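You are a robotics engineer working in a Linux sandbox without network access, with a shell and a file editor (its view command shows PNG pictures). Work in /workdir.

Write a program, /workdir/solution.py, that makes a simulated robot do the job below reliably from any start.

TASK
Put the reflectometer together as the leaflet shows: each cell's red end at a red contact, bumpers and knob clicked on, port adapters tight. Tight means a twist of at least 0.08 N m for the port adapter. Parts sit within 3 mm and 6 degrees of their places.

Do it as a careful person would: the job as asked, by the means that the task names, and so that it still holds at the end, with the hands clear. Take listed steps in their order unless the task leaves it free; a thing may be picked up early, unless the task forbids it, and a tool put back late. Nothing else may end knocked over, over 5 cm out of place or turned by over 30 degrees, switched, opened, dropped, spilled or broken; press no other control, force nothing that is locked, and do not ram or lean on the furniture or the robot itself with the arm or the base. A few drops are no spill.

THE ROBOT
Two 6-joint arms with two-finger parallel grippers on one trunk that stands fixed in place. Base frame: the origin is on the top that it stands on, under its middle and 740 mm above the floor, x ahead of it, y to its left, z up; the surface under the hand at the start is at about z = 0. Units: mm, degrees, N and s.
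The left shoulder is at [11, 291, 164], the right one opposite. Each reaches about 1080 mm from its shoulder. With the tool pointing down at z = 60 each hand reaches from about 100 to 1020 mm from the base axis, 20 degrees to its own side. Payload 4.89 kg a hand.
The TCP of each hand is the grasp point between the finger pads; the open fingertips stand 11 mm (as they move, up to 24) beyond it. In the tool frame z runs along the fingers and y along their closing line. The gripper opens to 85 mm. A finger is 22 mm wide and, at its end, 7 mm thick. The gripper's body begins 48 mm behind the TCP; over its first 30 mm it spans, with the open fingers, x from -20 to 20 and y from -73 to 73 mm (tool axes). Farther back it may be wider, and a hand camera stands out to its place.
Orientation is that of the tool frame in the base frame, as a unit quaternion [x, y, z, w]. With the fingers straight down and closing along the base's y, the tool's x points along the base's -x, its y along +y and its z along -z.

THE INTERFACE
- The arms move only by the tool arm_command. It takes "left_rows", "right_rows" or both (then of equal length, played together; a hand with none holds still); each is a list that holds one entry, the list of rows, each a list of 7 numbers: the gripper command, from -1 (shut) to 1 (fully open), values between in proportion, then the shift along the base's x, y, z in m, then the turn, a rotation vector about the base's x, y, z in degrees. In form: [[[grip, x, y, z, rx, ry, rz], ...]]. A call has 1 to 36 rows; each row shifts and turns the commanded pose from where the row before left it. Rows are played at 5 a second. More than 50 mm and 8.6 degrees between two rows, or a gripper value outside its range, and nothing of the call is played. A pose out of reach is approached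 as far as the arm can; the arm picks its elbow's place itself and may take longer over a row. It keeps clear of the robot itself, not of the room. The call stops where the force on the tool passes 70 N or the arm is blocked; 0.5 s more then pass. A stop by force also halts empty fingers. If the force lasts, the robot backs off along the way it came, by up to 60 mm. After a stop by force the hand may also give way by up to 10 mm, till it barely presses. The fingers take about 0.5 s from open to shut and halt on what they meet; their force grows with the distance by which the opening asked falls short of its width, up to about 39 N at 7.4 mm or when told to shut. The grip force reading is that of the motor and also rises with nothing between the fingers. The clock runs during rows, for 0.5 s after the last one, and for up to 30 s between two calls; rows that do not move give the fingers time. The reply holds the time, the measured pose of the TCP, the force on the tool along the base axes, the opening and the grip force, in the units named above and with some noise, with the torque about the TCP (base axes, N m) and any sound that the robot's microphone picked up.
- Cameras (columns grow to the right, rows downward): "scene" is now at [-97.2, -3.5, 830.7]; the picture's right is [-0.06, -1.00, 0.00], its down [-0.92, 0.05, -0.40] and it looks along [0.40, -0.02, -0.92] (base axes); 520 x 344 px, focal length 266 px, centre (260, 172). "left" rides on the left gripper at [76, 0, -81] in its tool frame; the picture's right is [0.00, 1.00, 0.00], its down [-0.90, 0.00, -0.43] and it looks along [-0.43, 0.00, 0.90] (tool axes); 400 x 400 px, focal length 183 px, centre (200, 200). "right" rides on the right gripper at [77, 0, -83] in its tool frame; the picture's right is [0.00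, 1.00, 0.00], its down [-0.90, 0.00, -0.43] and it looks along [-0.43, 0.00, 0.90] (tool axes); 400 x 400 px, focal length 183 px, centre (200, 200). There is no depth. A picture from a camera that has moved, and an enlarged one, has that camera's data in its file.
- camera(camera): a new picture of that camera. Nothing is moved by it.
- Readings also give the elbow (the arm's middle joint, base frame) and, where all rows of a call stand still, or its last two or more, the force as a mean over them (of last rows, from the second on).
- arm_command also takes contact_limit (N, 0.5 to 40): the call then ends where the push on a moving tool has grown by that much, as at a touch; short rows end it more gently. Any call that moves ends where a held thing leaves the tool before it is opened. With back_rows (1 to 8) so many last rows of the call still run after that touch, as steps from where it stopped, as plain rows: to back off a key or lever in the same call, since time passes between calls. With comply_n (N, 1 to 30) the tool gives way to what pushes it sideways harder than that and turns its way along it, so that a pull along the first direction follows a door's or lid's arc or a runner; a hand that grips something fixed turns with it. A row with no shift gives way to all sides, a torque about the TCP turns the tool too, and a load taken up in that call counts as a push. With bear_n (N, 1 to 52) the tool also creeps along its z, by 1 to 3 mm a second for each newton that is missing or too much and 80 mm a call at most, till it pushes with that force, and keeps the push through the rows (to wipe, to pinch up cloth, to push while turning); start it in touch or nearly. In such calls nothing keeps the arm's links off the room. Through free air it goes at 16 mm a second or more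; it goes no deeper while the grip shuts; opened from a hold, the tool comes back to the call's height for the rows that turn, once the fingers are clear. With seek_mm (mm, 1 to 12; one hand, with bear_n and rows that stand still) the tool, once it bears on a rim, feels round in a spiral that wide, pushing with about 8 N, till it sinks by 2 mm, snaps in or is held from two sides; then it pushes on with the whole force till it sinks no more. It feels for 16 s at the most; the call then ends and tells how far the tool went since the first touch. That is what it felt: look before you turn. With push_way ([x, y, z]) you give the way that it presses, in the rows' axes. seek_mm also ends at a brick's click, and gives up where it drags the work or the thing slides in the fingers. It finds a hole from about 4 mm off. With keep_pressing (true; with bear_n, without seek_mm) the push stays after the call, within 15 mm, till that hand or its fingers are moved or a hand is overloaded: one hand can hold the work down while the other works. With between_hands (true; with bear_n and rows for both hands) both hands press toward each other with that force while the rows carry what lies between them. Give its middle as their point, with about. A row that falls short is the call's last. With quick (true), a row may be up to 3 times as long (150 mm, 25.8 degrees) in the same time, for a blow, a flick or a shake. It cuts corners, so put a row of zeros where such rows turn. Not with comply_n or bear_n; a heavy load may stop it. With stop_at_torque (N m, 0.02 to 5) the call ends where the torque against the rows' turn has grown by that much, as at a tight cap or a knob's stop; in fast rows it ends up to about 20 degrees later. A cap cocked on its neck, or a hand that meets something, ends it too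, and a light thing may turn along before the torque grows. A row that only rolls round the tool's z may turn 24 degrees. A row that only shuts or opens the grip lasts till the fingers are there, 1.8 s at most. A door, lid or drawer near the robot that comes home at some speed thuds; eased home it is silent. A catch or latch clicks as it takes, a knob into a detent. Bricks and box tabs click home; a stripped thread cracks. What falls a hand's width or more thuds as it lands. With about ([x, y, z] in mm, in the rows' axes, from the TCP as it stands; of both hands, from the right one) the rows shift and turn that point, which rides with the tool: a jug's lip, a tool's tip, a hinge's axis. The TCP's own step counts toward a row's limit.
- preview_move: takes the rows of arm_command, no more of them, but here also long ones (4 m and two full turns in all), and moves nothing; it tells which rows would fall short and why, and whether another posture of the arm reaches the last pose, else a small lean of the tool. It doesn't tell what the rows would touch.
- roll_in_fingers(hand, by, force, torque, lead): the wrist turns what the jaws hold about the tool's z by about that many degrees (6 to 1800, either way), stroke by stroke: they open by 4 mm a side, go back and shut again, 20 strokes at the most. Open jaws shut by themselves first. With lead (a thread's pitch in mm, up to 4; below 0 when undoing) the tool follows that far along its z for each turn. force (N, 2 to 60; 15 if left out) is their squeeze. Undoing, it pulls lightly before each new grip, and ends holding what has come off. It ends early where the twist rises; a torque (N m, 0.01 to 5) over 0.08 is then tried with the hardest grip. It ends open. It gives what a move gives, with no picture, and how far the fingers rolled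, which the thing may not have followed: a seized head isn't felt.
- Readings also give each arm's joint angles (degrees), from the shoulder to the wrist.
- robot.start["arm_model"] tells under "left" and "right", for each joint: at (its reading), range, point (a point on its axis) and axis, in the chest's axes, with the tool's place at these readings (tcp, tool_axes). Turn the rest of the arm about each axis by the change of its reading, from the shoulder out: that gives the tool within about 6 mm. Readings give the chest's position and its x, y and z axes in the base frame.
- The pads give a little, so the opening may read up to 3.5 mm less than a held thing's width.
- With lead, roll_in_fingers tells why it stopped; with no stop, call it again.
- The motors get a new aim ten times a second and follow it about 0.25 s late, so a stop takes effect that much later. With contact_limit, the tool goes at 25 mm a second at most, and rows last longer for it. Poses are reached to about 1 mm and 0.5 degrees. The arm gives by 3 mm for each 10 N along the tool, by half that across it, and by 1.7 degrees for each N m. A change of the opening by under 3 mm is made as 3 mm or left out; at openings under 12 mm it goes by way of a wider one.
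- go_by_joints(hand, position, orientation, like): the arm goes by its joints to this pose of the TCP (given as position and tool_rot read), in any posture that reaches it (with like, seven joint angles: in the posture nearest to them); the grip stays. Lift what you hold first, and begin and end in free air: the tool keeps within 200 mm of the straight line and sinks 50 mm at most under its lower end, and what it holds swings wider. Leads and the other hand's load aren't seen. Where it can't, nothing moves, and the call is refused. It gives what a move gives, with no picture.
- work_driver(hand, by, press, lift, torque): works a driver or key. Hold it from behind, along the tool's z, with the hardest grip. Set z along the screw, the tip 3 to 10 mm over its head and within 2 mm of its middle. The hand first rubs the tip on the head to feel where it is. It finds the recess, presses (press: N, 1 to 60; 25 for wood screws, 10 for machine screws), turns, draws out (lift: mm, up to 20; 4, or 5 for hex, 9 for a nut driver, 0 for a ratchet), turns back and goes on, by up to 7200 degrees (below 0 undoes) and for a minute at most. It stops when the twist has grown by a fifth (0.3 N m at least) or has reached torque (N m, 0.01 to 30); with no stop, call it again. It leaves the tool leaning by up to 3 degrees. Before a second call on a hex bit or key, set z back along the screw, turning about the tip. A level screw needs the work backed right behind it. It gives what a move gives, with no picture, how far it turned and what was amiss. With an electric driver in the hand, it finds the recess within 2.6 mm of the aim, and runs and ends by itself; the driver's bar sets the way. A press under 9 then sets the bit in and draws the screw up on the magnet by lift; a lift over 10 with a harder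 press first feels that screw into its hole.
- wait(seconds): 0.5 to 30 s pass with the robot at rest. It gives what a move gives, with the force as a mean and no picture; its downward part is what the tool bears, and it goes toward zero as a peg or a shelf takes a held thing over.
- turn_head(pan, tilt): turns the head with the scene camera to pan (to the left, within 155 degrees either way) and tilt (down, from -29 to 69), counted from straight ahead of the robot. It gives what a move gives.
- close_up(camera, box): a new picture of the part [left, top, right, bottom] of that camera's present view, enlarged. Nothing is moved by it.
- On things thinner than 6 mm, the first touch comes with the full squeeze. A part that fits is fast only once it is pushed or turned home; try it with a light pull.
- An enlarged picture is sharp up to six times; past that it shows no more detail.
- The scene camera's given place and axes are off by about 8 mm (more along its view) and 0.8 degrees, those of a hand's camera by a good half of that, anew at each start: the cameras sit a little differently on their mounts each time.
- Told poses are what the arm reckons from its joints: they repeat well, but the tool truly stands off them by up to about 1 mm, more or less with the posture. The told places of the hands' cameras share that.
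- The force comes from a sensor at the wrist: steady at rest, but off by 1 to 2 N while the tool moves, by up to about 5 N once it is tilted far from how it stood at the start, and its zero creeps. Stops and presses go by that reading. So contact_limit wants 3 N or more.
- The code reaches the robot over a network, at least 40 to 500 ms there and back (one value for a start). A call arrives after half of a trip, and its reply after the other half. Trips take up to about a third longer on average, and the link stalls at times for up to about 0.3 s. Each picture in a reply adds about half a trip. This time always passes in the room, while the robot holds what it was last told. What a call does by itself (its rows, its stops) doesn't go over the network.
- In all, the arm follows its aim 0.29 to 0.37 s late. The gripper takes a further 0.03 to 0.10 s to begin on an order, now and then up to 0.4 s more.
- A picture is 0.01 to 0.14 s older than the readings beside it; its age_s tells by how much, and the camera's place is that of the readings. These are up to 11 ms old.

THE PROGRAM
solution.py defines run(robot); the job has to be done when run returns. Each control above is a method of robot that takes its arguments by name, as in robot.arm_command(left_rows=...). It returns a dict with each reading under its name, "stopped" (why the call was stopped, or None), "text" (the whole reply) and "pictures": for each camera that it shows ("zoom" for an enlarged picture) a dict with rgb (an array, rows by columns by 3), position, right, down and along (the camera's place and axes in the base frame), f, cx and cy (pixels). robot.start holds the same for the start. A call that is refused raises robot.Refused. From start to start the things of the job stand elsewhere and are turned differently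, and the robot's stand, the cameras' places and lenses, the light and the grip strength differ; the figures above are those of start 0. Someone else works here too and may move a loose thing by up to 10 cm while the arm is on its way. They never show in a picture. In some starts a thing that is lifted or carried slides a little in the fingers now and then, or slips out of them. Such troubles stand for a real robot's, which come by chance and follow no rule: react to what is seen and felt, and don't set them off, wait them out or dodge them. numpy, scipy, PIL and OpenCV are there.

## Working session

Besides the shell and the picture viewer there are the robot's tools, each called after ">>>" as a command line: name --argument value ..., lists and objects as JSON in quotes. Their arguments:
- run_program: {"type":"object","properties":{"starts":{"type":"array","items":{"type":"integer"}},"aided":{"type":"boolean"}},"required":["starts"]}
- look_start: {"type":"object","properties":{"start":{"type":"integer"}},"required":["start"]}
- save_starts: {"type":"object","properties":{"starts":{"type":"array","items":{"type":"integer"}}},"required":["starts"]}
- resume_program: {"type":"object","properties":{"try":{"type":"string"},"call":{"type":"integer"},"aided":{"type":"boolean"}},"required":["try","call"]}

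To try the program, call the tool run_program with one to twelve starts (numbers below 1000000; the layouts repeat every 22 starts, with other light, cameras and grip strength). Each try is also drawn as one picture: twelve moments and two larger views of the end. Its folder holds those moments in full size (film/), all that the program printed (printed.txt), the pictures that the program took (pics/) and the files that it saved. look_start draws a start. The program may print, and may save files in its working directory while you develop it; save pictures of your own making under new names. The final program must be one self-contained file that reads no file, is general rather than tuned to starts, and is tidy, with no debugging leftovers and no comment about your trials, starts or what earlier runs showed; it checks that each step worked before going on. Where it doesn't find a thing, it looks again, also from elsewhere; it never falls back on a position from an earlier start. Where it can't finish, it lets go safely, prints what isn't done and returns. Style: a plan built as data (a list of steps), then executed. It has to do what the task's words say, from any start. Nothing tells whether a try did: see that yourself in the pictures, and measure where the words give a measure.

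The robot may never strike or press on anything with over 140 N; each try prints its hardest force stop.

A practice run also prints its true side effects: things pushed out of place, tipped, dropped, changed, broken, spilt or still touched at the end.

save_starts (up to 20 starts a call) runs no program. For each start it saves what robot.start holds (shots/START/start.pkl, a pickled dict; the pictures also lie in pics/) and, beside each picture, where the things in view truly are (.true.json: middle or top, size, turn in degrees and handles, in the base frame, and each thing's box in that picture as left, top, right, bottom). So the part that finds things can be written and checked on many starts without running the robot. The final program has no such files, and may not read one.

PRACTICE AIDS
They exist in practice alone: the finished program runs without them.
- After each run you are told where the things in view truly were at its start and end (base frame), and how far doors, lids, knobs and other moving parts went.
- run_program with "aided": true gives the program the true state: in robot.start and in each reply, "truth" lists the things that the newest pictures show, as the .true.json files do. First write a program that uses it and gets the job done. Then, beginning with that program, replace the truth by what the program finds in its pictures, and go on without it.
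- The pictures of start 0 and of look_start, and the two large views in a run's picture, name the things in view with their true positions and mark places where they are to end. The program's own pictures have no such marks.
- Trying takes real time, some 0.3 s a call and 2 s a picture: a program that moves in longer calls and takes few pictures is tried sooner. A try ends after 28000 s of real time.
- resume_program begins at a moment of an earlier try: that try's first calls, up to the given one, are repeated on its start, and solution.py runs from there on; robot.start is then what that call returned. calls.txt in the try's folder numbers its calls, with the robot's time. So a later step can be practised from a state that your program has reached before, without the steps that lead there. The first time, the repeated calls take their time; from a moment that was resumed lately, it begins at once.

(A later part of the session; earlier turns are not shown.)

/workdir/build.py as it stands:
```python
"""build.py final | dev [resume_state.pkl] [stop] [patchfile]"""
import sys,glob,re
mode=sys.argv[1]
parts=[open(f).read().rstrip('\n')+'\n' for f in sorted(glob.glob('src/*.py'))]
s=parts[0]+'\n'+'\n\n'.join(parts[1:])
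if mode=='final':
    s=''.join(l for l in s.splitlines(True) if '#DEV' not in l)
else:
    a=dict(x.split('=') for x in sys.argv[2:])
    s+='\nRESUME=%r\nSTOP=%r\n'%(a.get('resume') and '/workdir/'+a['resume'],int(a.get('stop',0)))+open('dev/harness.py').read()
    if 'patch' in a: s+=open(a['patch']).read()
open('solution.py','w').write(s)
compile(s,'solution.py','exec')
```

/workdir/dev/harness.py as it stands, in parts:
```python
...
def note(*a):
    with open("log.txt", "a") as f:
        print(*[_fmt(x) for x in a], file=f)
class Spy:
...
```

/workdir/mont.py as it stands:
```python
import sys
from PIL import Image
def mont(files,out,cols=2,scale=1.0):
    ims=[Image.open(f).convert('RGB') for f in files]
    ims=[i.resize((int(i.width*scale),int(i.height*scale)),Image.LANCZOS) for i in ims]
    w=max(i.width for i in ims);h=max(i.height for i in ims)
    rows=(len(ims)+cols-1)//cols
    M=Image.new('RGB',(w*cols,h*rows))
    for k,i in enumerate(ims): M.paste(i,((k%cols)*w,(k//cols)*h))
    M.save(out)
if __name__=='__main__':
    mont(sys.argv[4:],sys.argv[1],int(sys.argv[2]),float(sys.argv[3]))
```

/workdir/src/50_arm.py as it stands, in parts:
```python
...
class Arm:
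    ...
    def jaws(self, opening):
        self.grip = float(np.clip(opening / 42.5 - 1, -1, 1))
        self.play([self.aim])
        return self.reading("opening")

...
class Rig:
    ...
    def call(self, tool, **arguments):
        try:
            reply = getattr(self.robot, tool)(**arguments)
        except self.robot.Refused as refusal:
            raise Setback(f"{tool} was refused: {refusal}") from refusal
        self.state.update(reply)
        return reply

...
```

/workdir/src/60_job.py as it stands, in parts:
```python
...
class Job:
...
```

```bash
cd /workdir; grep -v candidate runs/008_start24/log.txt | cut -c1-220
```

```text
    #1 t8/7 r 35  [-298.7, -693.0, 298.4] F [0.2, 0.0, -0.8] Tz 0.00 o 85.00 0.00  
    #2 t16/14 l 36  [-272.7, 728.1, 302.8] F [0.4, 0.4, 0.1] Tz 0.01 o 85.00 0.10  
    #3 t17/16 l 3  [-297.9, 692.7, 301.6] F [0.6, 0.9, 0.1] Tz -0.01 o 85.00 0.00  
survey <473.63 -16.68 0.00 y1.05 t0.00> <246.80 20.17 7.29 y-80.17 t0.00>
    #12 t32/41 l 36  [305.6, 70.6, 136.0] F [0.7, 0.3, 0.3] Tz -0.02 o 85.00 0.00  
    #13 t34/43 l 3  [262.6, 45.5, 130.7] F [0.9, 0.6, -0.2] Tz 0.00 o 85.00 0.00  
calibration view <263.86 19.41 -0.71 y-79.11 t0.00> 0.87
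    #15 t38/47 l 15  [267.0, -2.4, 180.1] F [0.1, 0.6, -0.6] Tz 0.02 o 85.00 0.10  
calibration view <261.96 19.46 -0.61 y-79.21 t0.00> 0.87
    #17 t42/52 l 15  [220.0, 6.0, 130.6] F [0.6, 0.1, 0.3] Tz 0.01 o 85.00 0.10  
calibration view <262.21 20.70 -0.48 y-79.15 t0.00> 0.87
calibrated left <262.88 19.94 0.00 y-79.00 t0.00> 0.87 [0.08 -1.86 -0.88] [-0.52 0.25 -0.09]
    #19 t51/61 l 36  [-195.4, 789.7, 284.8] F [0.8, 0.2, 0.0] Tz 0.02 o 85.00 0.00  
    #20 t53/63 l 5  [-298.5, 693.1, 299.0] F [0.7, 0.4, 0.3] Tz -0.01 o 85.00 0.00  
    #21 t61/70 r 36  [389.9, -88.8, 143.5] F [0.5, -0.7, 0.2] Tz -0.02 o 85.00 0.00  
    #22 t63/72 r 5  [278.6, -4.8, 129.4] F [-0.2, 0.2, -0.1] Tz 0.01 o 85.00 0.10  
calibration view <259.07 19.23 7.95 y-79.36 t0.00> 0.85
    #24 t67/76 r 15  [281.4, 42.5, 179.4] F [0.0, -0.2, -0.2] Tz -0.01 o 85.00 0.00  
calibration view <265.61 16.17 7.96 y-79.34 t0.00> 0.86
    #26 t71/81 r 15  [234.9, 32.6, 129.6] F [0.6, -0.1, -0.3] Tz 0.01 o 85.00 0.00  
calibration view <266.88 23.22 7.82 y-79.34 t0.00> 0.84
calibrated right <263.47 20.19 0.00 y-79.07 t0.00> 0.86 [3.04 -0.97 8.00] [0.23 0.34 -0.15]
missing [('board stand', 1)]
=== step 1 cell call 27
pick cell <285.47 -128.08 0.00 y-3.03 t0.00> right grip(0,0,y0,w18) 0 True 13.54 [31.00 343.57 26.92 -34.03 0.00 0.00] room 122.10
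    #28 preview every row is in reach
    #29 t87/107 r 22  [353.3, -131.5, 82.7] F [0.1, 0.3, -0.1] Tz 0.00 o 27.30 0.10  
sighted cell <284.40 -128.48 -0.26 y-2.84 t1.82> 0.99 off [-1.06 -0.41 -0.26]
      shown fit/0030
    #31 t89/110 r 3  [280.1, -128.5, 83.1] F [0.2, 0.3, 0.0] Tz -0.01 o 27.30 0.10  
    #32 t92/112 r 12 {'contact_limit': 5} [283.3, -128.3, 26.1] F [-0.7, 0.2, 0.7] Tz 0.00 o 27.30 0.00  
    #33 t93/113 r 1  [283.3, -128.4, 26.0] F [-0.6, 0.1, 0.7] Tz 0.01 o 18.30 26.00  
delivery cost 6.90
    #34 t96/117 r 10  [250.3, 84.9, 83.0] F [0.2, -0.5, -0.5] Tz -0.01 o 18.30 25.40  
in hand cell 0.85 83 tool axes [-0.48 0.40 0.08] [0.01 0.86 -0.07]
      shown fit/0035
work <264.01 20.63 0.42 y-79.09 t0.06> 0.80 918
      shown fit/0036
    #37 t97/120 r 2  [250.4, 84.8, 83.0] F [0.3, -0.5, -0.4] Tz -0.01 o 18.30 25.70  
    #38 t100/122 r 8 {'contact_limit': 5} [250.6, 84.8, 47.7] F [-0.1, -0.1, -0.2] Tz 0.02 o 18.30 25.90  
trim [-0.12 0.03 0.00] [-0.23 -0.31 -0.08]
    #39 t104/127 r 19 {'contact_limit': 4} [250.0, 85.0, 29.5] F [-0.1, 0.4, 1.0] Tz -0.01 o 18.30 26.10 stopped in row 19 (right hand): the force on the tool changed by as much as was asked; the commanded pose now lies 
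proud -0.26 [-0.48 0.17]
    #40 t105/129 r 1  [250.0, 85.0, 29.4] F [0.1, 0.5, 0.5] Tz -0.01 o 26.10 0.10  
    #41 t107/131 r 5  [249.5, 84.9, 84.1] F [0.5, -0.1, -0.2] Tz 0.00 o 26.10 0.10  
work <263.96 20.63 0.28 y-79.07 t0.08> 0.75 1058
      shown fit/0042
inspect cell <-2.25 0.18 1.74 y0.63 t0.90> 0.92 104
      shown fit/0043
=== step 2 cell call 43
pick cell <176.63 -141.62 0.00 y-133.33 t0.00> right grip(0,0,y0,w18) 0 True 6.76 [40.89 270.34 26.92 5.77 0.00 0.00] room 109.13
    #44 preview every row is in reach
    #45 t110/135 r 7  [223.6, -91.4, 84.1] F [0.4, 0.5, -0.3] Tz 0.03 o 26.10 0.00  
sighted cell <175.61 -140.80 0.26 y-133.60 t2.79> 0.95 off [-1.02 0.83 0.26]
      shown fit/0046
    #47 t112/137 r 3  [178.1, -137.6, 84.1] F [0.1, 0.8, 0.1] Tz 0.00 o 26.10 0.00  
    #48 t115/140 r 12 {'contact_limit': 5} [175.3, -140.6, 26.9] F [-0.2, 0.4, 0.7] Tz 0.00 o 26.10 0.10  
    #49 t116/142 r 1  [175.3, -140.6, 26.7] F [0.0, 0.5, 0.3] Tz -0.01 o 17.90 25.90  
delivery cost 7.00
    #50 t119/145 r 10  [255.5, 53.5, 84.6] F [-0.3, -0.5, -0.7] Tz -0.02 o 17.90 26.50  
in hand cell 0.86 93 tool axes [0.65 0.25 -1.13] [0.00 -0.97 -0.31]
      shown fit/0051
work <263.62 20.45 0.15 y-79.05 t0.07> 0.81 1082
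      shown fit/0052
    #53 t120/148 r 2  [256.5, 53.3, 84.5] F [-0.6, 0.1, -0.1] Tz -0.02 o 17.90 25.70  
    #54 t123/151 r 8 {'contact_limit': 5} [256.7, 53.6, 47.5] F [0.1, -0.1, 0.0] Tz -0.01 o 17.90 25.80  
trim [0.23 -0.06 0.00] [-0.14 0.50 0.20]
    #55 t127/157 r 19 {'contact_limit': 4} [256.7, 53.2, 30.3] F [-0.2, 0.0, 0.5] Tz 0.00 o 17.90 25.30 stopped in row 18 (right hand): the force on the tool changed by as much as was asked; the commanded pose now lies o
proud 1.85 [-0.23 -0.34]
    #56 t128/159 r 1  [256.7, 53.0, 30.8] F [0.6, -2.2, 0.9] Tz -0.02 o 24.60 0.00  
    #57 t130/161 r 5  [256.8, 53.6, 84.3] F [0.4, 0.0, 0.0] Tz -0.02 o 25.00 0.00  
work <263.54 20.61 0.04 y-79.06 t0.05> 0.77 1168
      shown fit/0058
inspect cell <0.11 0.07 3.27 y-0.12 t0.20> 0.86 103
      shown fit/0059
=== step 3 cell call 59
pick cell <303.31 -330.71 0.00 y-118.80 t0.00> right grip(0,0,y0,w18) 0 True 10.32 [-11.01 221.81 26.92 -107.80 0.00 0.00] room 102.76
    #60 preview every row is in reach
    #61 t135/168 r 18  [269.9, -391.5, 83.8] F [0.5, 0.5, -0.1] Tz 0.00 o 28.10 0.00  
sighted cell <299.61 -331.16 -0.24 y-118.66 t1.29> 0.82 off [-3.70 -0.44 -0.24]
      shown fit/0062
    #63 t137/170 r 3  [300.4, -329.3, 84.1] F [0.0, -0.1, -0.4] Tz 0.01 o 28.10 0.10  
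    #64 t140/173 r 12 {'contact_limit': 5} [299.3, -330.8, 26.6] F [-0.2, 0.3, 0.6] Tz 0.00 o 28.10 0.10  
    #65 t141/175 r 1  [299.1, -330.8, 26.3] F [-0.5, 0.4, 0.7] Tz -0.01 o 18.30 25.60  
delivery cost 11.52
    #66 t146/181 r 20  [262.8, 22.6, 85.0] F [0.3, 0.3, -0.6] Tz 0.00 o 18.30 25.30  
in hand cell 0.82 83 tool axes [-1.15 0.06 -0.21] [0.00 0.16 -0.48]
      shown fit/0067
work <263.37 20.52 0.13 y-79.05 t0.10> 0.74 1221
      shown fit/0068
    #69 t148/185 r 2  [261.6, 22.5, 84.8] F [0.2, -0.1, 0.1] Tz 0.00 o 18.30 25.90  
    #70 t150/188 r 8 {'contact_limit': 5} [261.7, 22.2, 49.2] F [-0.3, -0.2, -0.3] Tz 0.00 o 18.30 26.20  
trim [0.62 0.09 -0.00] [0.17 -0.37 0.03]
    #71 t151/189 r 2  [262.8, 22.4, 49.8] F [-0.1, 0.8, -0.4] Tz 0.03 o 18.30 25.90  
trim [-0.48 -0.11 -0.00] [0.17 -0.37 0.03]
    #72 t152/191 r 2  [262.1, 22.4, 49.0] F [-0.3, 0.9, -0.6] Tz -0.02 o 18.30 25.60  
trim [0.22 -0.11 -0.00] [0.17 -0.37 0.03]
    #73 t157/196 r 19 {'contact_limit': 4} [261.8, 22.2, 29.6] F [-0.2, 0.4, 0.4] Tz 0.00 o 18.30 25.50 stopped in row 19 (right hand): the force on the tool changed by as much as was asked; the commanded pose now lies o
proud 0.15 [-0.52 -0.09]
    #74 t158/198 r 1  [262.1, 21.8, 30.2] F [0.2, -2.5, 1.7] Tz -0.02 o 25.70 0.00  
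    #75 t160/199 r 5  [261.6, 21.6, 84.0] F [-0.5, 0.2, -0.4] Tz -0.01 o 26.10 0.00  
work <263.07 21.26 -0.23 y-79.05 t0.08> 0.70 1245
      shown fit/0076
inspect cell <-2.14 0.43 1.95 y-0.03 t0.91> 0.92 101
      shown fit/0077
=== step 4 laser module call 77
pick laser module <476.70 -369.22 0.00 y12.22 t0.00> right grip(0,0,y90,w60) 0 True 8.98 [-11.68 397.81 25.70 -66.09 0.00 0.00] room 128.77
    #78 preview every row is in reach
    #79 t165/206 r 16  [491.4, -437.3, 84.0] F [-0.5, 1.3, -0.4] Tz 0.00 o 69.40 0.10  
sighted laser module <474.25 -371.96 0.00 y12.07 t0.00> 1.00 off [-2.45 -2.74 0.00]
      shown fit/0080
    #81 t166/208 r 3  [473.8, -371.8, 84.5] F [-0.2, -0.4, 0.0] Tz 0.01 o 69.40 0.10  
    #82 t169/211 r 12 {'contact_limit': 5} [474.0, -371.9, 27.1] F [0.0, 0.7, 0.1] Tz 0.00 o 69.40 0.10  
    #83 t171/213 r 1  [474.0, -371.8, 27.3] F [-0.2, 0.2, -0.5] Tz -0.01 o 60.10 25.90  
delivery cost 3.46
    #84 t175/218 r 15  [269.0, -12.0, 86.0] F [-0.1, -0.1, -1.0] Tz -0.02 o 60.10 26.00  
in hand laser module 0.82 63 tool axes [-0.38 1.10 0.87] [-0.10 -0.45 -0.14]
      shown fit/0085
work <263.33 20.82 -0.10 y-79.09 t0.01> 0.67 848
      shown fit/0086
    #87 t177/223 r 2  [268.3, -12.4, 85.9] F [0.2, 0.1, -0.7] Tz 0.00 o 60.10 25.50  
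    #88 t179/226 r 10 {'contact_limit': 5} [268.5, -11.8, 40.1] F [-0.2, 0.7, -0.4] Tz 0.00 o 60.10 25.80  
trim [0.17 -0.60 -0.00] [0.04 -0.10 -0.10]
    #89 t180/227 r 2  [268.4, -12.5, 40.7] F [-0.4, 0.1, -0.8] Tz 0.00 o 60.10 26.10  
trim [0.27 0.10 -0.00] [0.04 -0.10 -0.10]
    #90 t182/229 r 2  [268.3, -12.5, 40.4] F [-0.1, 0.7, -0.4] Tz -0.01 o 60.10 25.90  
trim [0.37 0.10 -0.00] [0.04 -0.10 -0.10]
    #91 t183/230 r 2  [269.0, -12.8, 40.6] F [-0.4, 0.6, -0.4] Tz 0.01 o 60.10 24.90  
    #92 t185/233 r 9 {'contact_limit': 4} [269.2, -12.7, 31.5] F [-0.5, 0.5, 0.2] Tz 0.00 o 60.10 25.70 stopped in row 9 (right hand): the force on the tool changed by as much as was asked; the commanded pose now lies on
proud 0.42 [0.53 -0.30]
    #93 t186/235 r 1  [269.2, -12.7, 31.5] F [-0.4, 0.1, -0.1] Tz -0.01 o 67.10 0.10  
    #94 t188/237 r 5  [269.0, -13.6, 83.5] F [0.3, 0.9, -0.2] Tz 0.00 o 67.10 0.00  
work <263.24 20.94 -0.11 y-79.08 t0.03> 0.64 1186
      shown fit/0095
inspect laser module <0.30 0.36 0.67 y0.31 t0.35> 0.96 57
      shown fit/0096
=== step 5 detector module call 96
pick detector module <328.52 -438.60 0.00 y68.29 t0.00> right grip(0,0,y90,w38) 0 True 10.66 [-33.84 233.45 29.50 -167.87 0.00 0.00] room 120.66
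    #97 preview every row is in reach
    #98 t194/243 r 18  [264.7, -412.8, 83.2] F [-0.1, 0.3, 0.1] Tz 0.00 o 47.20 0.10  
sighted detector module <328.07 -438.51 0.00 y68.66 t0.00> 1.00 off [-0.45 0.09 0.00]
      shown fit/0099
    #100 t195/245 r 3  [327.9, -438.3, 83.0] F [-0.7, 0.2, -0.4] Tz 0.00 o 47.20 0.00  
    #101 t198/249 r 11 {'contact_limit': 5} [328.1, -438.4, 29.8] F [0.0, 0.8, 0.9] Tz 0.01 o 47.20 0.00  
    #102 t200/251 r 1  [328.2, -438.4, 30.0] F [-0.3, 0.4, 0.8] Tz 0.01 o 37.80 26.00  
delivery cost 6.07
    #103 t205/257 r 19  [276.8, -49.6, 88.0] F [0.6, 0.1, -0.4] Tz 0.00 o 37.80 25.70  
in hand detector module 0.91 57 tool axes [-1.86 1.13 0.62] [-0.12 -1.00 -0.23]
      shown fit/0104
work <263.01 20.91 -0.04 y-79.09 t0.02> 0.74 973
      shown fit/0105
    #106 t206/261 r 2  [275.7, -49.0, 88.5] F [0.1, 0.4, -0.2] Tz 0.00 o 37.80 25.60  
    #107 t209/265 r 10 {'contact_limit': 5} [275.8, -48.3, 41.9] F [-0.2, 0.1, 0.5] Tz 0.01 o 37.80 25.60  
trim [-0.47 -0.31 -0.00] [-0.08 0.12 0.13]
    #108 t210/267 r 2  [275.1, -48.5, 41.3] F [0.2, 0.1, -0.4] Tz 0.01 o 37.80 25.40  
trim [0.23 -0.11 -0.00] [-0.07 -0.04 0.13]
    #109 t211/269 r 2  [275.0, -48.6, 41.7] F [0.5, 0.0, -0.1] Tz 0.02 o 37.80 25.70  
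trim [0.33 -0.01 -0.00] [-0.07 -0.04 0.13]
    #110 t212/270 r 2  [275.8, -49.2, 41.1] F [0.2, 0.8, -0.8] Tz 0.01 o 37.80 25.80  
    #111 t215/273 r 9 {'contact_limit': 4} [275.9, -49.3, 33.0] F [-0.5, 0.0, 1.1] Tz 0.01 o 37.80 26.00 stopped in row 9 (right hand): the force on the tool changed by as much as was asked; the commanded pose now lies o
proud -0.61 [0.57 -0.69]
    #112 t216/275 r 1  [275.9, -49.3, 32.9] F [-0.3, 0.2, 0.6] Tz 0.02 o 44.90 0.00  
    #113 t218/276 r 5  [275.5, -49.6, 84.2] F [-0.5, 0.5, 0.3] Tz -0.02 o 44.90 0.00  
work <262.99 20.88 -0.15 y-79.09 t0.01> 0.63 952
      shown fit/0114
inspect detector module <0.16 0.53 0.81 y-179.99 t0.24> 0.98 56
      shown fit/0115
=== step 6 keypad board call 115
pick keypad board <500.61 326.83 14.58 y-144.27 t1.10> right grip(4,41,y0,w14) 0 True 10.02 [47.66 839.59 42.63 -11.92 -0.01 0.01] room 125.07
    #116 preview every row is in reach
    #117 t223/282 r 17  [524.0, 325.1, 118.7] F [-0.7, 0.0, 0.1] Tz -0.02 o 22.60 0.00  
sighted keypad board <503.81 324.91 15.34 y-144.30 t0.30> 0.89 off [3.20 -1.92 0.76]
      shown fit/0118
    #119 t226/286 r 3  [525.0, 289.9, 84.0] F [0.0, 0.3, 0.2] Tz -0.02 o 22.60 0.10  
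    #120 t228/288 r 9 {'contact_limit': 5} [524.8, 289.5, 43.3] F [0.1, 0.4, 0.5] Tz -0.01 o 22.60 0.10  
    #121 t230/289 r 1  [524.9, 289.7, 45.8] F [-0.6, 0.6, 1.1] Tz 0.01 o 0.00 20.50 stopped in row 1 (right hand): the held thing left the tool; the commanded pose is now the measured one 
    #122 t231/291 r 1  [524.8, 289.7, 45.7] F [-0.6, 0.2, 0.1] Tz -0.01 o 22.60 0.00  
    #123 t232/292 r 2  [525.0, 289.0, 83.6] F [-0.2, 0.7, 0.0] Tz -0.02 o 22.60 0.00  
```

View /workdir/runs/008_start24/film.png

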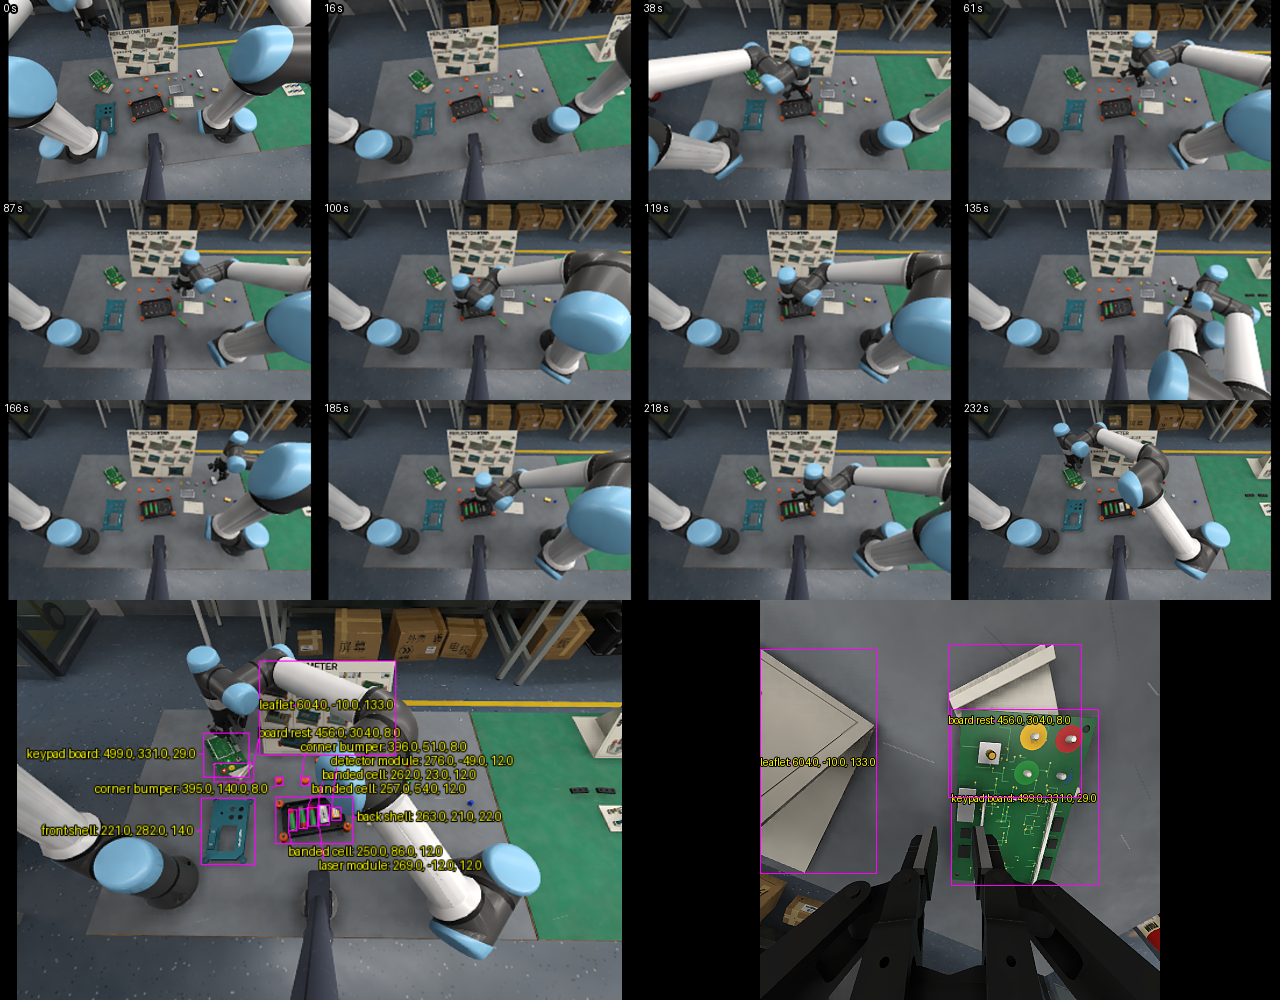

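```bash
cd /workdir; for s in 5 1 26; do echo == $s; grep -v candidate runs/008_start$s/log.txt | cut -c1-260 | tail -32; done; python3 mont.py tmp/m.png 5 0.8 runs/008_start24/fit/*.jpg
```

```text
== 5
    #1 t8/7 r 36  [-275.4, -727.2, 302.6] F [-0.5, -0.2, 0.4] Tz 0.00 o 85.10 0.00  
    #2 t10/9 r 3  [-298.4, -692.8, 301.8] F [0.3, -0.6, 0.9] Tz 0.01 o 85.10 0.20  
    #3 t18/16 l 36  [-299.1, 693.1, 299.3] F [0.7, 0.4, -0.2] Tz -0.01 o 85.10 0.00  
survey <521.20 -7.14 0.00 y-1.37 t0.00> <315.66 22.57 2.92 y-91.78 t0.00>
    #12 t36/42 l 36  [340.1, 58.8, 130.7] F [0.1, -0.1, 0.1] Tz -0.02 o 85.10 0.00  
    #13 t37/44 l 2  [327.5, 49.5, 128.3] F [0.0, 0.3, -1.1] Tz 0.00 o 85.10 0.00  
calibration view <312.86 22.90 -6.37 y-91.19 t0.00> 0.84
    #15 t42/49 l 15  [337.4, 2.4, 178.5] F [-0.1, 0.6, -0.3] Tz -0.02 o 85.10 0.00  
calibration view <309.21 18.55 -6.17 y-91.21 t0.00> 0.89
    #17 t47/55 l 15  [289.9, 5.1, 128.7] F [-0.1, -0.2, 0.6] Tz -0.01 o 85.10 0.00  
calibration view <305.55 22.68 -6.18 y-91.16 t0.00> 0.88
calibrated left <309.29 21.81 0.00 y-91.05 t0.00> 0.87 [2.66 -2.01 -7.06] [-0.61 0.04 -0.15]
    #19 t57/64 l 36  [-170.8, 809.8, 279.0] F [0.6, 0.2, -0.3] Tz -0.01 o 85.10 0.10  
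== 1
=== step 1 cell call 27
pick cell <265.45 -11.83 0.00 y-161.97 t0.00> right grip(0,0,y0,w18) 0 True 6.69 [46.25 436.92 26.92 151.79 0.00 0.00] room 121.26
    #28 preview every row is in reach
    #29 t90/114 r 7  [199.1, -33.5, 85.0] F [0.9, 0.7, -0.3] Tz -0.02 o 26.70 0.10  
sighted cell <263.94 -12.22 -0.30 y-161.78 t1.15> 0.99 off [-1.51 -0.39 -0.30]
      shown fit/0030
    #31 t92/116 r 3  [265.5, -11.6, 84.6] F [0.2, 0.3, -0.2] Tz 0.00 o 26.70 0.10  
    #32 t95/118 r 12 {'contact_limit': 5} [264.0, -11.5, 27.0] F [0.7, -0.1, 0.6] Tz 0.01 o 26.70 0.10  
    #33 t96/120 r 1  [264.0, -11.5, 26.8] F [0.7, 0.1, 0.7] Tz 0.00 o 18.20 31.60  
delivery cost 6.53
    #34 t101/125 r 18  [102.6, 116.3, 86.7] F [1.1, -0.1, -0.8] Tz 0.00 o 18.20 32.30  
in hand cell 0.81 86 tool axes [-0.44 0.86 0.12] [0.01 0.58 -0.62]
      shown fit/0035
work <168.55 114.16 0.13 y-2.33 t0.03> 0.78 1056
      shown fit/0036
    #37 t102/128 r 2  [102.6, 116.2, 86.6] F [1.2, 0.5, -0.1] Tz -0.01 o 18.20 31.80  
    #38 t104/131 r 8 {'contact_limit': 5} [102.6, 116.4, 51.0] F [0.9, 0.3, -0.1] Tz -0.02 o 18.20 31.70  
trim [0.84 -0.05 -0.00] [-0.16 -0.08 -0.35]
    #39 t106/132 r 2  [103.6, 116.6, 51.1] F [0.2, 0.4, -0.6] Tz -0.02 o 18.20 31.90  
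trim [-0.16 -0.25 -0.00] [-0.16 -0.08 -0.35]
    #40 t107/133 r 2  [103.4, 116.7, 51.7] F [0.2, 0.3, -0.9] Tz -0.01 o 18.20 31.90  
trim [0.04 -0.35 -0.00] [-0.16 -0.08 -0.35]
    #41 t108/135 r 2  [103.4, 115.5, 51.4] F [0.7, 0.3, -0.4] Tz 0.00 o 18.20 31.30  
    #42 t112/140 r 19 {'contact_limit': 4} [103.3, 116.2, 29.9] F [1.1, 0.4, 1.7] Tz 0.00 o 18.20 32.10  
proud -0.44 [-0.14 -0.15]
    #43 t114/142 r 1  [103.5, 116.0, 28.4] F [0.3, 0.8, -0.7] Tz 0.01 o 24.80 0.00  
    #44 t115/143 r 5  [103.4, 115.1, 82.8] F [0.9, 0.6, -0.3] Tz -0.03 o 24.80 0.00  
work <168.73 114.11 0.19 y-2.31 t0.04> 0.72 1156
      shown fit/0045
inspect cell <-1.80 0.28 1.14 y0.28 t0.45> 0.93 105
      shown fit/0046
=== step 2 cell call 46
== 26
    #1 t8/7 r 36  [-247.5, -755.8, 303.3] F [-0.4, -0.2, -0.2] Tz -0.01 o 85.20 0.10  
    #2 t10/9 r 4  [-298.6, -692.6, 300.4] F [0.0, -0.1, 0.0] Tz -0.01 o 85.20 0.00  
    #3 t18/15 l 36  [-298.5, 693.0, 300.8] F [-0.1, 0.7, -0.2] Tz 0.01 o 85.20 0.10  
survey <492.33 80.33 0.00 y-0.00 t0.00> <218.97 105.58 5.58 y178.87 t0.00>
    #13 t32/41 l 36  [242.4, 138.9, 133.1] F [-0.1, 0.2, 0.3] Tz 0.01 o 85.20 0.00  
    #14 t34/42 l 2  [231.7, 133.6, 130.7] F [-0.3, 0.3, 0.1] Tz 0.01 o 85.20 0.00  
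calibration view <213.27 95.14 0.17 y178.50 t0.00> 0.86
    #16 t38/47 l 15  [240.9, 86.2, 180.5] F [-0.5, 0.4, -0.6] Tz -0.01 o 85.20 0.10  
calibration view <215.13 95.89 0.29 y178.49 t0.00> 0.86
    #18 t42/52 l 15  [194.1, 89.3, 131.0] F [-0.1, -0.1, 0.2] Tz 0.03 o 85.20 0.10  
calibration view <215.77 94.07 -0.27 y178.50 t0.00> 0.87
calibrated left <214.68 94.87 0.00 y178.64 t0.00> 0.86 [-1.86 0.51 0.21] [0.04 0.18 -0.07]
    #20 t51/61 l 36  [-193.4, 784.3, 284.6] F [-0.2, -0.4, 0.3] Tz 0.00 o 85.20 0.20  
    #21 t52/63 l 5  [-299.2, 693.5, 299.2] F [-0.1, 0.7, -0.2] Tz 0.00 o 85.20 0.20  
    #22 t60/70 r 36  [500.7, -163.5, 163.6] F [0.0, -0.5, -0.2] Tz -0.01 o 85.20 0.00  
    #23 t63/73 r 10  [235.3, 73.5, 131.3] F [-0.4, -0.2, 0.2] Tz -0.03 o 85.20 0.10  
calibration view <210.06 93.50 -2.50 y179.24 t0.00> 0.82
    #25 t67/77 r 15  [230.5, 121.0, 181.3] F [-0.3, -0.5, -0.3] Tz -0.01 o 85.20 0.10  
calibration view <217.89 92.82 -2.69 y179.32 t0.00> 0.83
    #27 t72/82 r 15  [186.0, 103.4, 131.5] F [-0.3, 0.0, -0.1] Tz -0.01 o 85.20 0.00  
calibration view <216.18 100.17 -2.75 y179.31 t0.00> 0.84
calibrated right <214.06 95.98 0.00 y178.97 t0.00> 0.83 [4.25 2.90 -1.87] [0.23 0.03 0.37]
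missing [('board stand', 1)]
=== step 1 cell call 28
```

View /workdir/tmp/m.png

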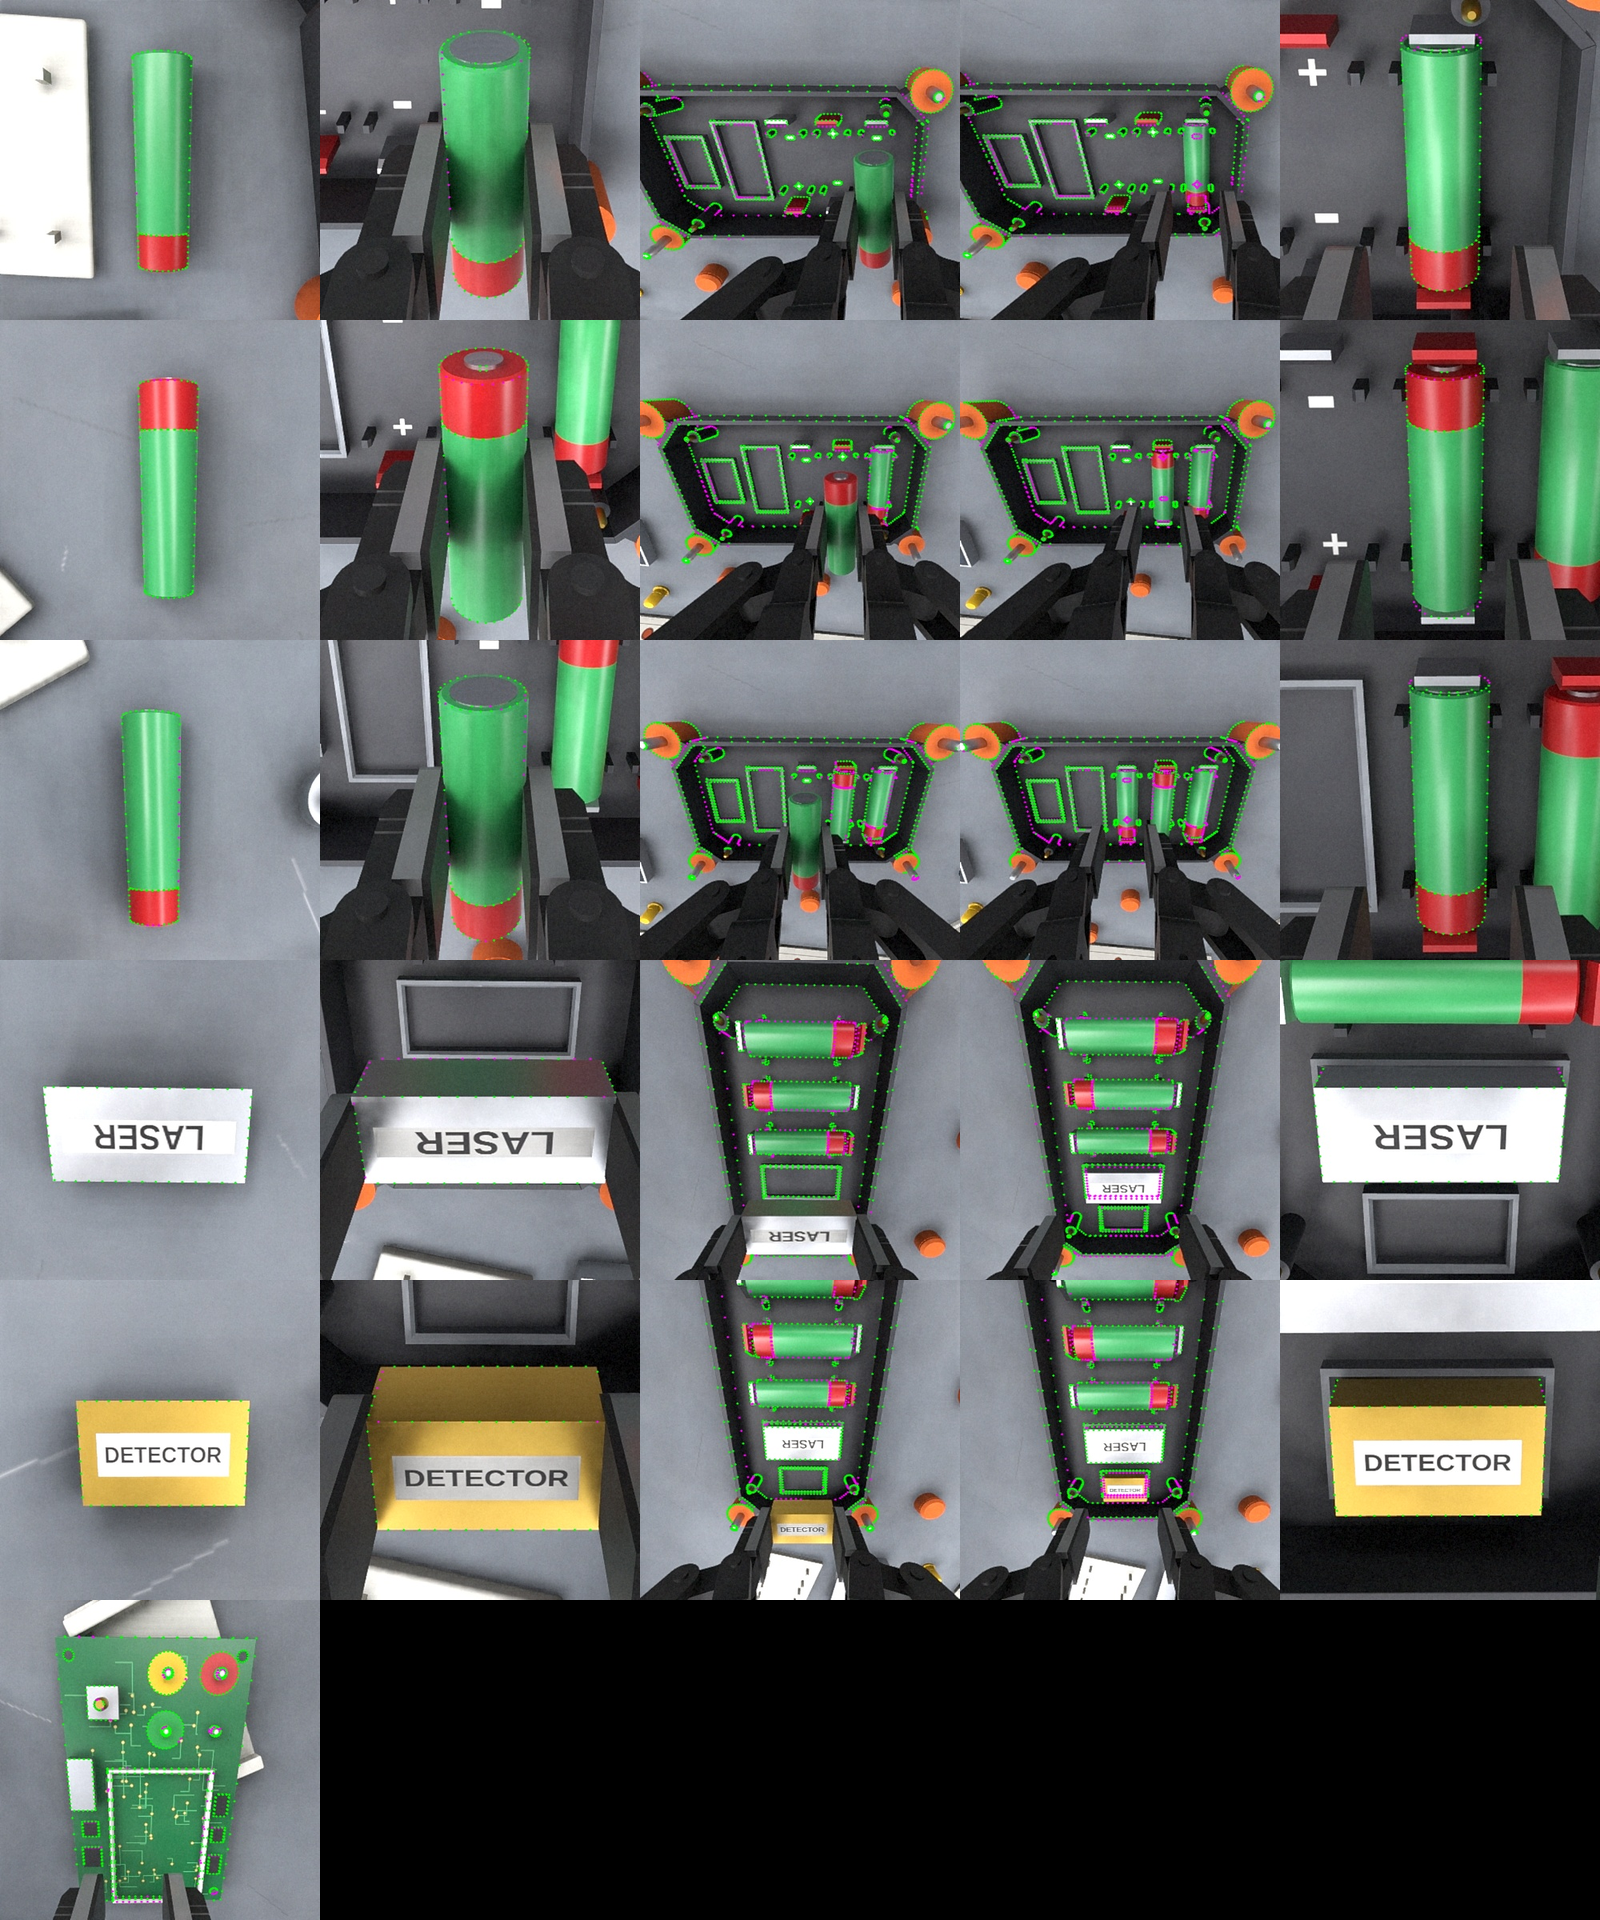

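```bash
cd /workdir; python3 - <<'E'
import json,glob
seen={}
for f in sorted(glob.glob('shots/*/pics/*.true.json'))+glob.glob('start0/pics/*.true.json'):
    d=json.load(open(f))
    for t in (d if isinstance(d,list) else d.get('things',[])):
        seen.setdefault(t['name'],t)
for k,v in seen.items(): print(v)
E
ls runs/005_start0 runs/005_start0/pics | head -60; ls runs/008_start24/pics | tail -8
```

```text
{'name': 'back shell', 'centre': [202.0, 43.0, 22.0], 'size': [220.0, 136.0, 44.0], 'yaw': 164.0, 'tilt': 0, 'foot_top_z': [0.0, 44.0], 'box': [158, 0, 193, 20]}
{'name': 'banded cell', 'centre': [300.0, -147.0, 15.0], 'size': [18.0, 65.0, 18.0], 'yaw': -83.0, 'tilt': 3, 'foot_top_z': [6.0, 25.0], 'box': [49, 0, 69, 25]}
{'name': 'laser module', 'centre': [169.0, -320.0, 9.0], 'size': [26.0, 60.0, 17.0], 'yaw': 176.0, 'tilt': 0, 'foot_top_z': [0.0, 17.0]}
{'name': 'detector module', 'centre': [293.0, -299.0, 9.0], 'size': [22.0, 38.0, 17.0], 'yaw': -69.0, 'tilt': 0, 'foot_top_z': [0.0, 17.0]}
{'name': 'keypad board', 'centre': [436.0, 309.0, 29.0], 'size': [160.0, 100.0, 26.0], 'yaw': -73.0, 'tilt': 0, 'foot_top_z': [16.0, 42.0], 'box': [265, 45, 354, 130]}
{'name': 'display module', 'centre': [435.0, -333.0, 6.0], 'size': [88.0, 56.0, 11.0], 'yaw': 48.0, 'tilt': 0, 'foot_top_z': [0.0, 11.0], 'box': [0, 85, 18, 120]}
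{'name': 'green key cap', 'centre': [403.0, -414.0, 10.0], 'size': [18.0, 18.0, 19.0], 'yaw': -30.0, 'tilt': 0, 'foot_top_z': [0.0, 19.0]}
{'name': 'red key cap', 'centre': [386.0, -190.0, 10.0], 'size': [18.0, 18.0, 19.0], 'yaw': 68.0, 'tilt': 0, 'foot_top_z': [0.0, 19.0], 'box': [43, 57, 58, 69]}
{'name': 'front shell', 'centre': [158.0, 265.0, 14.0], 'size': [218.0, 134.0, 28.0], 'yaw': 175.0, 'tilt': 0, 'foot_top_z': [0.0, 28.0]}
{'name': 'jog knob', 'centre': [232.0, -379.0, 7.0], 'size': [24.0, 24.0, 14.0], 'yaw': 58.0, 'tilt': 0, 'foot_top_z': [0.0, 15.0]}
{'name': 'port adapter', 'centre': [393.0, -104.0, 10.0], 'size': [20.0, 20.0, 19.0], 'yaw': -17.0, 'tilt': 0, 'foot_top_z': [0.0, 19.0], 'box': [90, 60, 104, 74]}
{'name': 'corner bumper', 'centre': [467.0, 130.0, 8.0], 'size': [24.0, 24.0, 16.0], 'yaw': 145.0, 'tilt': 0, 'foot_top_z': [0.0, 16.0], 'box': [211, 103, 223, 116]}
{'name': 'yellow key cap', 'centre': [411.0, -274.0, 10.0], 'size': [18.0, 18.0, 19.0], 'yaw': -47.0, 'tilt': 0, 'foot_top_z': [0.0, 19.0]}
{'name': 'blue key cap', 'centre': [474.0, -79.0, 10.0], 'size': [18.0, 18.0, 19.0], 'yaw': 164.0, 'tilt': 0, 'foot_top_z': [0.0, 19.0]}
{'name': 'leaflet', 'centre': [604.0, -110.0, 133.0], 'size': [420.0, 193.0, 265.0], 'yaw': -90.0, 'tilt': 0, 'foot_top_z': [0.0, 265.0], 'box': [0, 174, 278, 382]}
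runs/005_start0:
calls.txt
film
film.png
log.txt
pics
printed.txt
shots.pkl
solution.py

runs/005_start0/pics:
000_left.json
000_left.png
000_right.json
000_right.png
000_scene.json
000_scene.png
054_zoom.json
054_zoom.png
056_zoom.json
056_zoom.png
057_zoom.json
057_zoom.png
058_zoom.json
058_zoom.png
059_zoom.json
059_zoom.png
060_zoom.json
060_zoom.png
063_zoom.json
063_zoom.png
065_zoom.json
065_zoom.png
066_zoom.json
066_zoom.png
067_zoom.json
067_zoom.png
068_zoom.json
068_zoom.png
069_zoom.json
069_zoom.png
072_zoom.json
072_zoom.png
074_zoom.json
074_zoom.png
075_zoom.json
075_zoom.png
076_zoom.json
076_zoom.png
077_zoom.json
077_zoom.png
078_zoom.json
078_zoom.png
081_zoom.json
081_zoom.png
083_zoom.json
083_zoom.png
084_zoom.json
084_zoom.png
085_zoom.json
127_zoom.json
127_zoom.png
138_zoom.json
138_zoom.png
139_zoom.json
139_zoom.png
142_zoom.json
142_zoom.png
```

```bash
cd /workdir; ls tmp; ls runs; ls runs/008_start24/film; cat runs/008_start24/calls.txt | tail -8; ls runs/00[1-4]*/pics | head -70
```

```text
a.png
b.png
cal0.pkl
m.png
mount0.pkl
t.py
t2.py
t3.py
t4.py
t5.py
002_start1
003_start0
004_start0
005_start0
006_start0
007_start1
007_start24
007_start26
007_start29
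007_start31
007_start5
007_start6
007_start8
008_start1
008_start24
008_start26
008_start5
00_0s.png
01_16s.png
02_38s.png
03_61s.png
04_87s.png
05_100s.png
06_119s.png
07_135s.png
08_166s.png
09_185s.png
10_218s.png
11_232s.png
116 218.8 s preview_move
117 223.0 s arm_command
118 223.1 s close_up
119 225.9 s arm_command
120 228.5 s arm_command
121 230.1 s arm_command
122 231.2 s arm_command
123 232.4 s arm_command
runs/002_start1/pics:
000_left.json
000_left.png
000_right.json
000_right.png
000_scene.json
000_scene.png

runs/003_start0/pics:
000_left.json
000_left.png
000_right.json
000_right.png
000_scene.json
000_scene.png
002_scene.json
002_scene.png
003_zoom.json
003_zoom.png
004_zoom.json
004_zoom.png
005_zoom.json
005_zoom.png
006_zoom.json
006_zoom.png
007_zoom.json
007_zoom.png
008_zoom.json
008_zoom.png
009_zoom.json
009_zoom.png
010_zoom.json
010_zoom.png
011_zoom.json
011_zoom.png
012_zoom.json
012_zoom.png
014_zoom.json
014_zoom.png

runs/004_start0/pics:
000_left.json
000_left.png
000_right.json
000_right.png
000_scene.json
000_scene.png
008_zoom.json
008_zoom.png
011_zoom.json
011_zoom.png
013_zoom.json
013_zoom.png
016_zoom.json
016_zoom.png
018_zoom.json
018_zoom.png
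021_zoom.json
021_zoom.png
023_zoom.json
023_zoom.png
026_zoom.json
026_zoom.png
042_zoom.json
042_zoom.png
045_zoom.json
045_zoom.png
047_zoom.json
047_zoom.png
050_zoom.json
```

```bash
cd /workdir; python3 mont.py tmp/m.png 4 0.6 runs/003_start0/pics/*zoom.png
```

```text
(no output)
```

View /workdir/tmp/m.png

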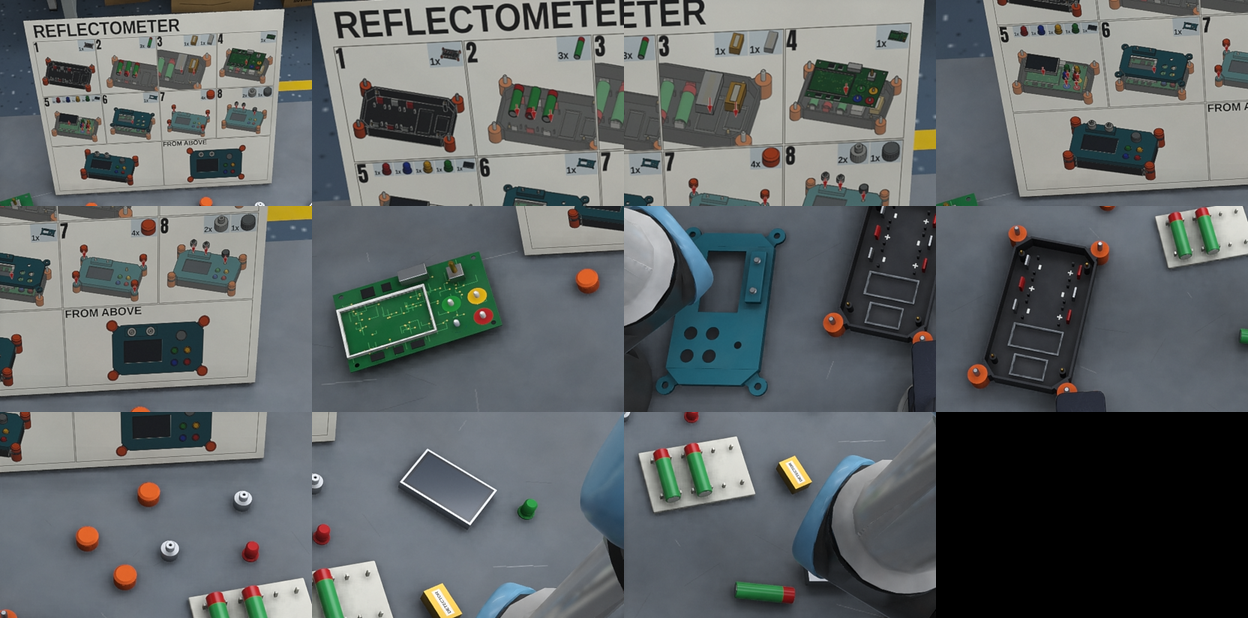

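```bash
cd /workdir; cat > tmp/p1.py <<'E'
def snap(arm, name, box=None):
    if box: p = arm.rig.call("close_up", camera=arm.name, box=box)["pictures"]["zoom"]
    else: p = arm.rig.call("camera", camera=arm.name)["pictures"][arm.name]
    cv2.imwrite(name + ".png", np.asarray(p["rgb"])[..., ::-1])
def run(robot):
    robot = Spy(robot)
    job = Job(robot)
    arm = job.rig.arms[0]
    arm.grip = 23/42.5-1
    snap(arm, "a0", [110,110,290,290])
    for i,o in enumerate((19, 15.5, 12, 8, 0)):
        arm.jaws(o)
        note(job.rig.state["text"])
        snap(arm, "a%d" % (i+1), [110,110,290,290])
E
python3 build.py dev patch=tmp/p1.py
```

```text
(no output)
```

>>> resume_program --try "008_start24" --call 120

```text
start 24: the program ran to its end; ended at 236 s after 13 calls; force stops 0; side effects: none; picture: runs/009_start24/film.png
truly, at the start (base frame, mm): back shell middle [263.0, 20.0, 22.0], turned -80.0 degrees; banded cell middle [284.0, -128.0, 9.0], turned -93.0 degrees; banded cell middle [175.0, -140.0, 9.0], turned 136.0 degrees; banded cell middle [299.0, -331.0, 9.0], turned 151.0 degrees; laser module middle [474.0, -372.0, 9.0], turned 102.0 degrees; detector module middle [328.0, -439.0, 9.0], turned 158.0 degrees; keypad board middle [503.0, 325.0, 29.0], turned -145.0 degrees; display module middle [370.0, -183.0, 6.0], turned 93.0 degrees; green key cap middle [394.0, -301.0, 10.0], turned 94.0 degrees; yellow key cap middle [453.0, -145.0, 10.0], turned 46.0 degrees; red key cap middle [463.0, -305.0, 10.0], turned -137.0 degrees; front shell middle [221.0, 282.0, 14.0], turned 1.0 degrees; jog knob middle [449.0, -255.0, 7.0], turned 106.0 degrees; port adapter middle [454.0, -193.0, 10.0], turned -93.0 degrees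; port adapter middle [357.0, -352.0, 10.0], turned -116.0 degrees; corner bumper middle [395.0, 140.0, 8.0], turned -92.0 degrees
truly, at the end (base frame, mm): back shell middle [263.0, 21.0, 22.0], turned -80.0 degrees; banded cell middle [250.0, 86.0, 12.0], turned -80.0 degrees; banded cell middle [257.0, 54.0, 12.0], turned 100.0 degrees; banded cell middle [262.0, 23.0, 12.0], turned -80.0 degrees; laser module middle [269.0, -12.0, 12.0], turned 101.0 degrees; detector module middle [276.0, -49.0, 12.0], turned -80.0 degrees; keypad board middle [508.0, 317.0, 28.0], turned -140.0 degrees; front shell middle [221.0, 282.0, 14.0], turned 1.0 degrees; corner bumper middle [395.0, 140.0, 8.0], turned -92.0 degrees; corner bumper middle [396.0, 51.0, 8.0], turned -102.0 degrees; board rest middle [456.0, 304.0, 8.0], turned -120.0 degrees; leaflet middle [604.0, -10.0, 133.0], turned -90.0 degrees
```

```bash
cd /workdir; cut -c1-900 runs/009_start24/log.txt | head -4;  grep '#' runs/009_start24/log.txt; python3 mont.py tmp/m.png 3 1 runs/009_start24/a?.png
```

```text
    #4 t230/223 r 1  [524.7, 289.7, 43.7] F [-0.2, 0.4, 0.3] Tz -0.01 o 18.70 0.00  
time: 230.5
left_position: [-298.5, 692.9, 299.1]
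left_tool_rot: [0.984, -0.176, 0.001, -0.001]
    #4 t230/223 r 1  [524.7, 289.7, 43.7] F [-0.2, 0.4, 0.3] Tz -0.01 o 18.70 0.00  
    #6 t232/226 r 1  [524.7, 289.6, 43.7] F [0.2, 0.5, -0.1] Tz 0.01 o 16.00 0.20  
    #8 t233/228 r 1  [524.7, 289.6, 43.7] F [-0.3, 0.6, 0.6] Tz -0.01 o 13.70 7.20  
    #10 t235/231 r 1  [524.7, 289.6, 43.7] F [0.0, 0.1, 0.5] Tz -0.02 o 13.30 15.30  
    #12 t236/233 r 1  [524.2, 289.7, 43.5] F [0.3, 0.7, 0.1] Tz -0.01 o 0.00 20.80 stopped in row 1 (right hand): the held thing left the tool; the commanded pose is now the measured one 
```

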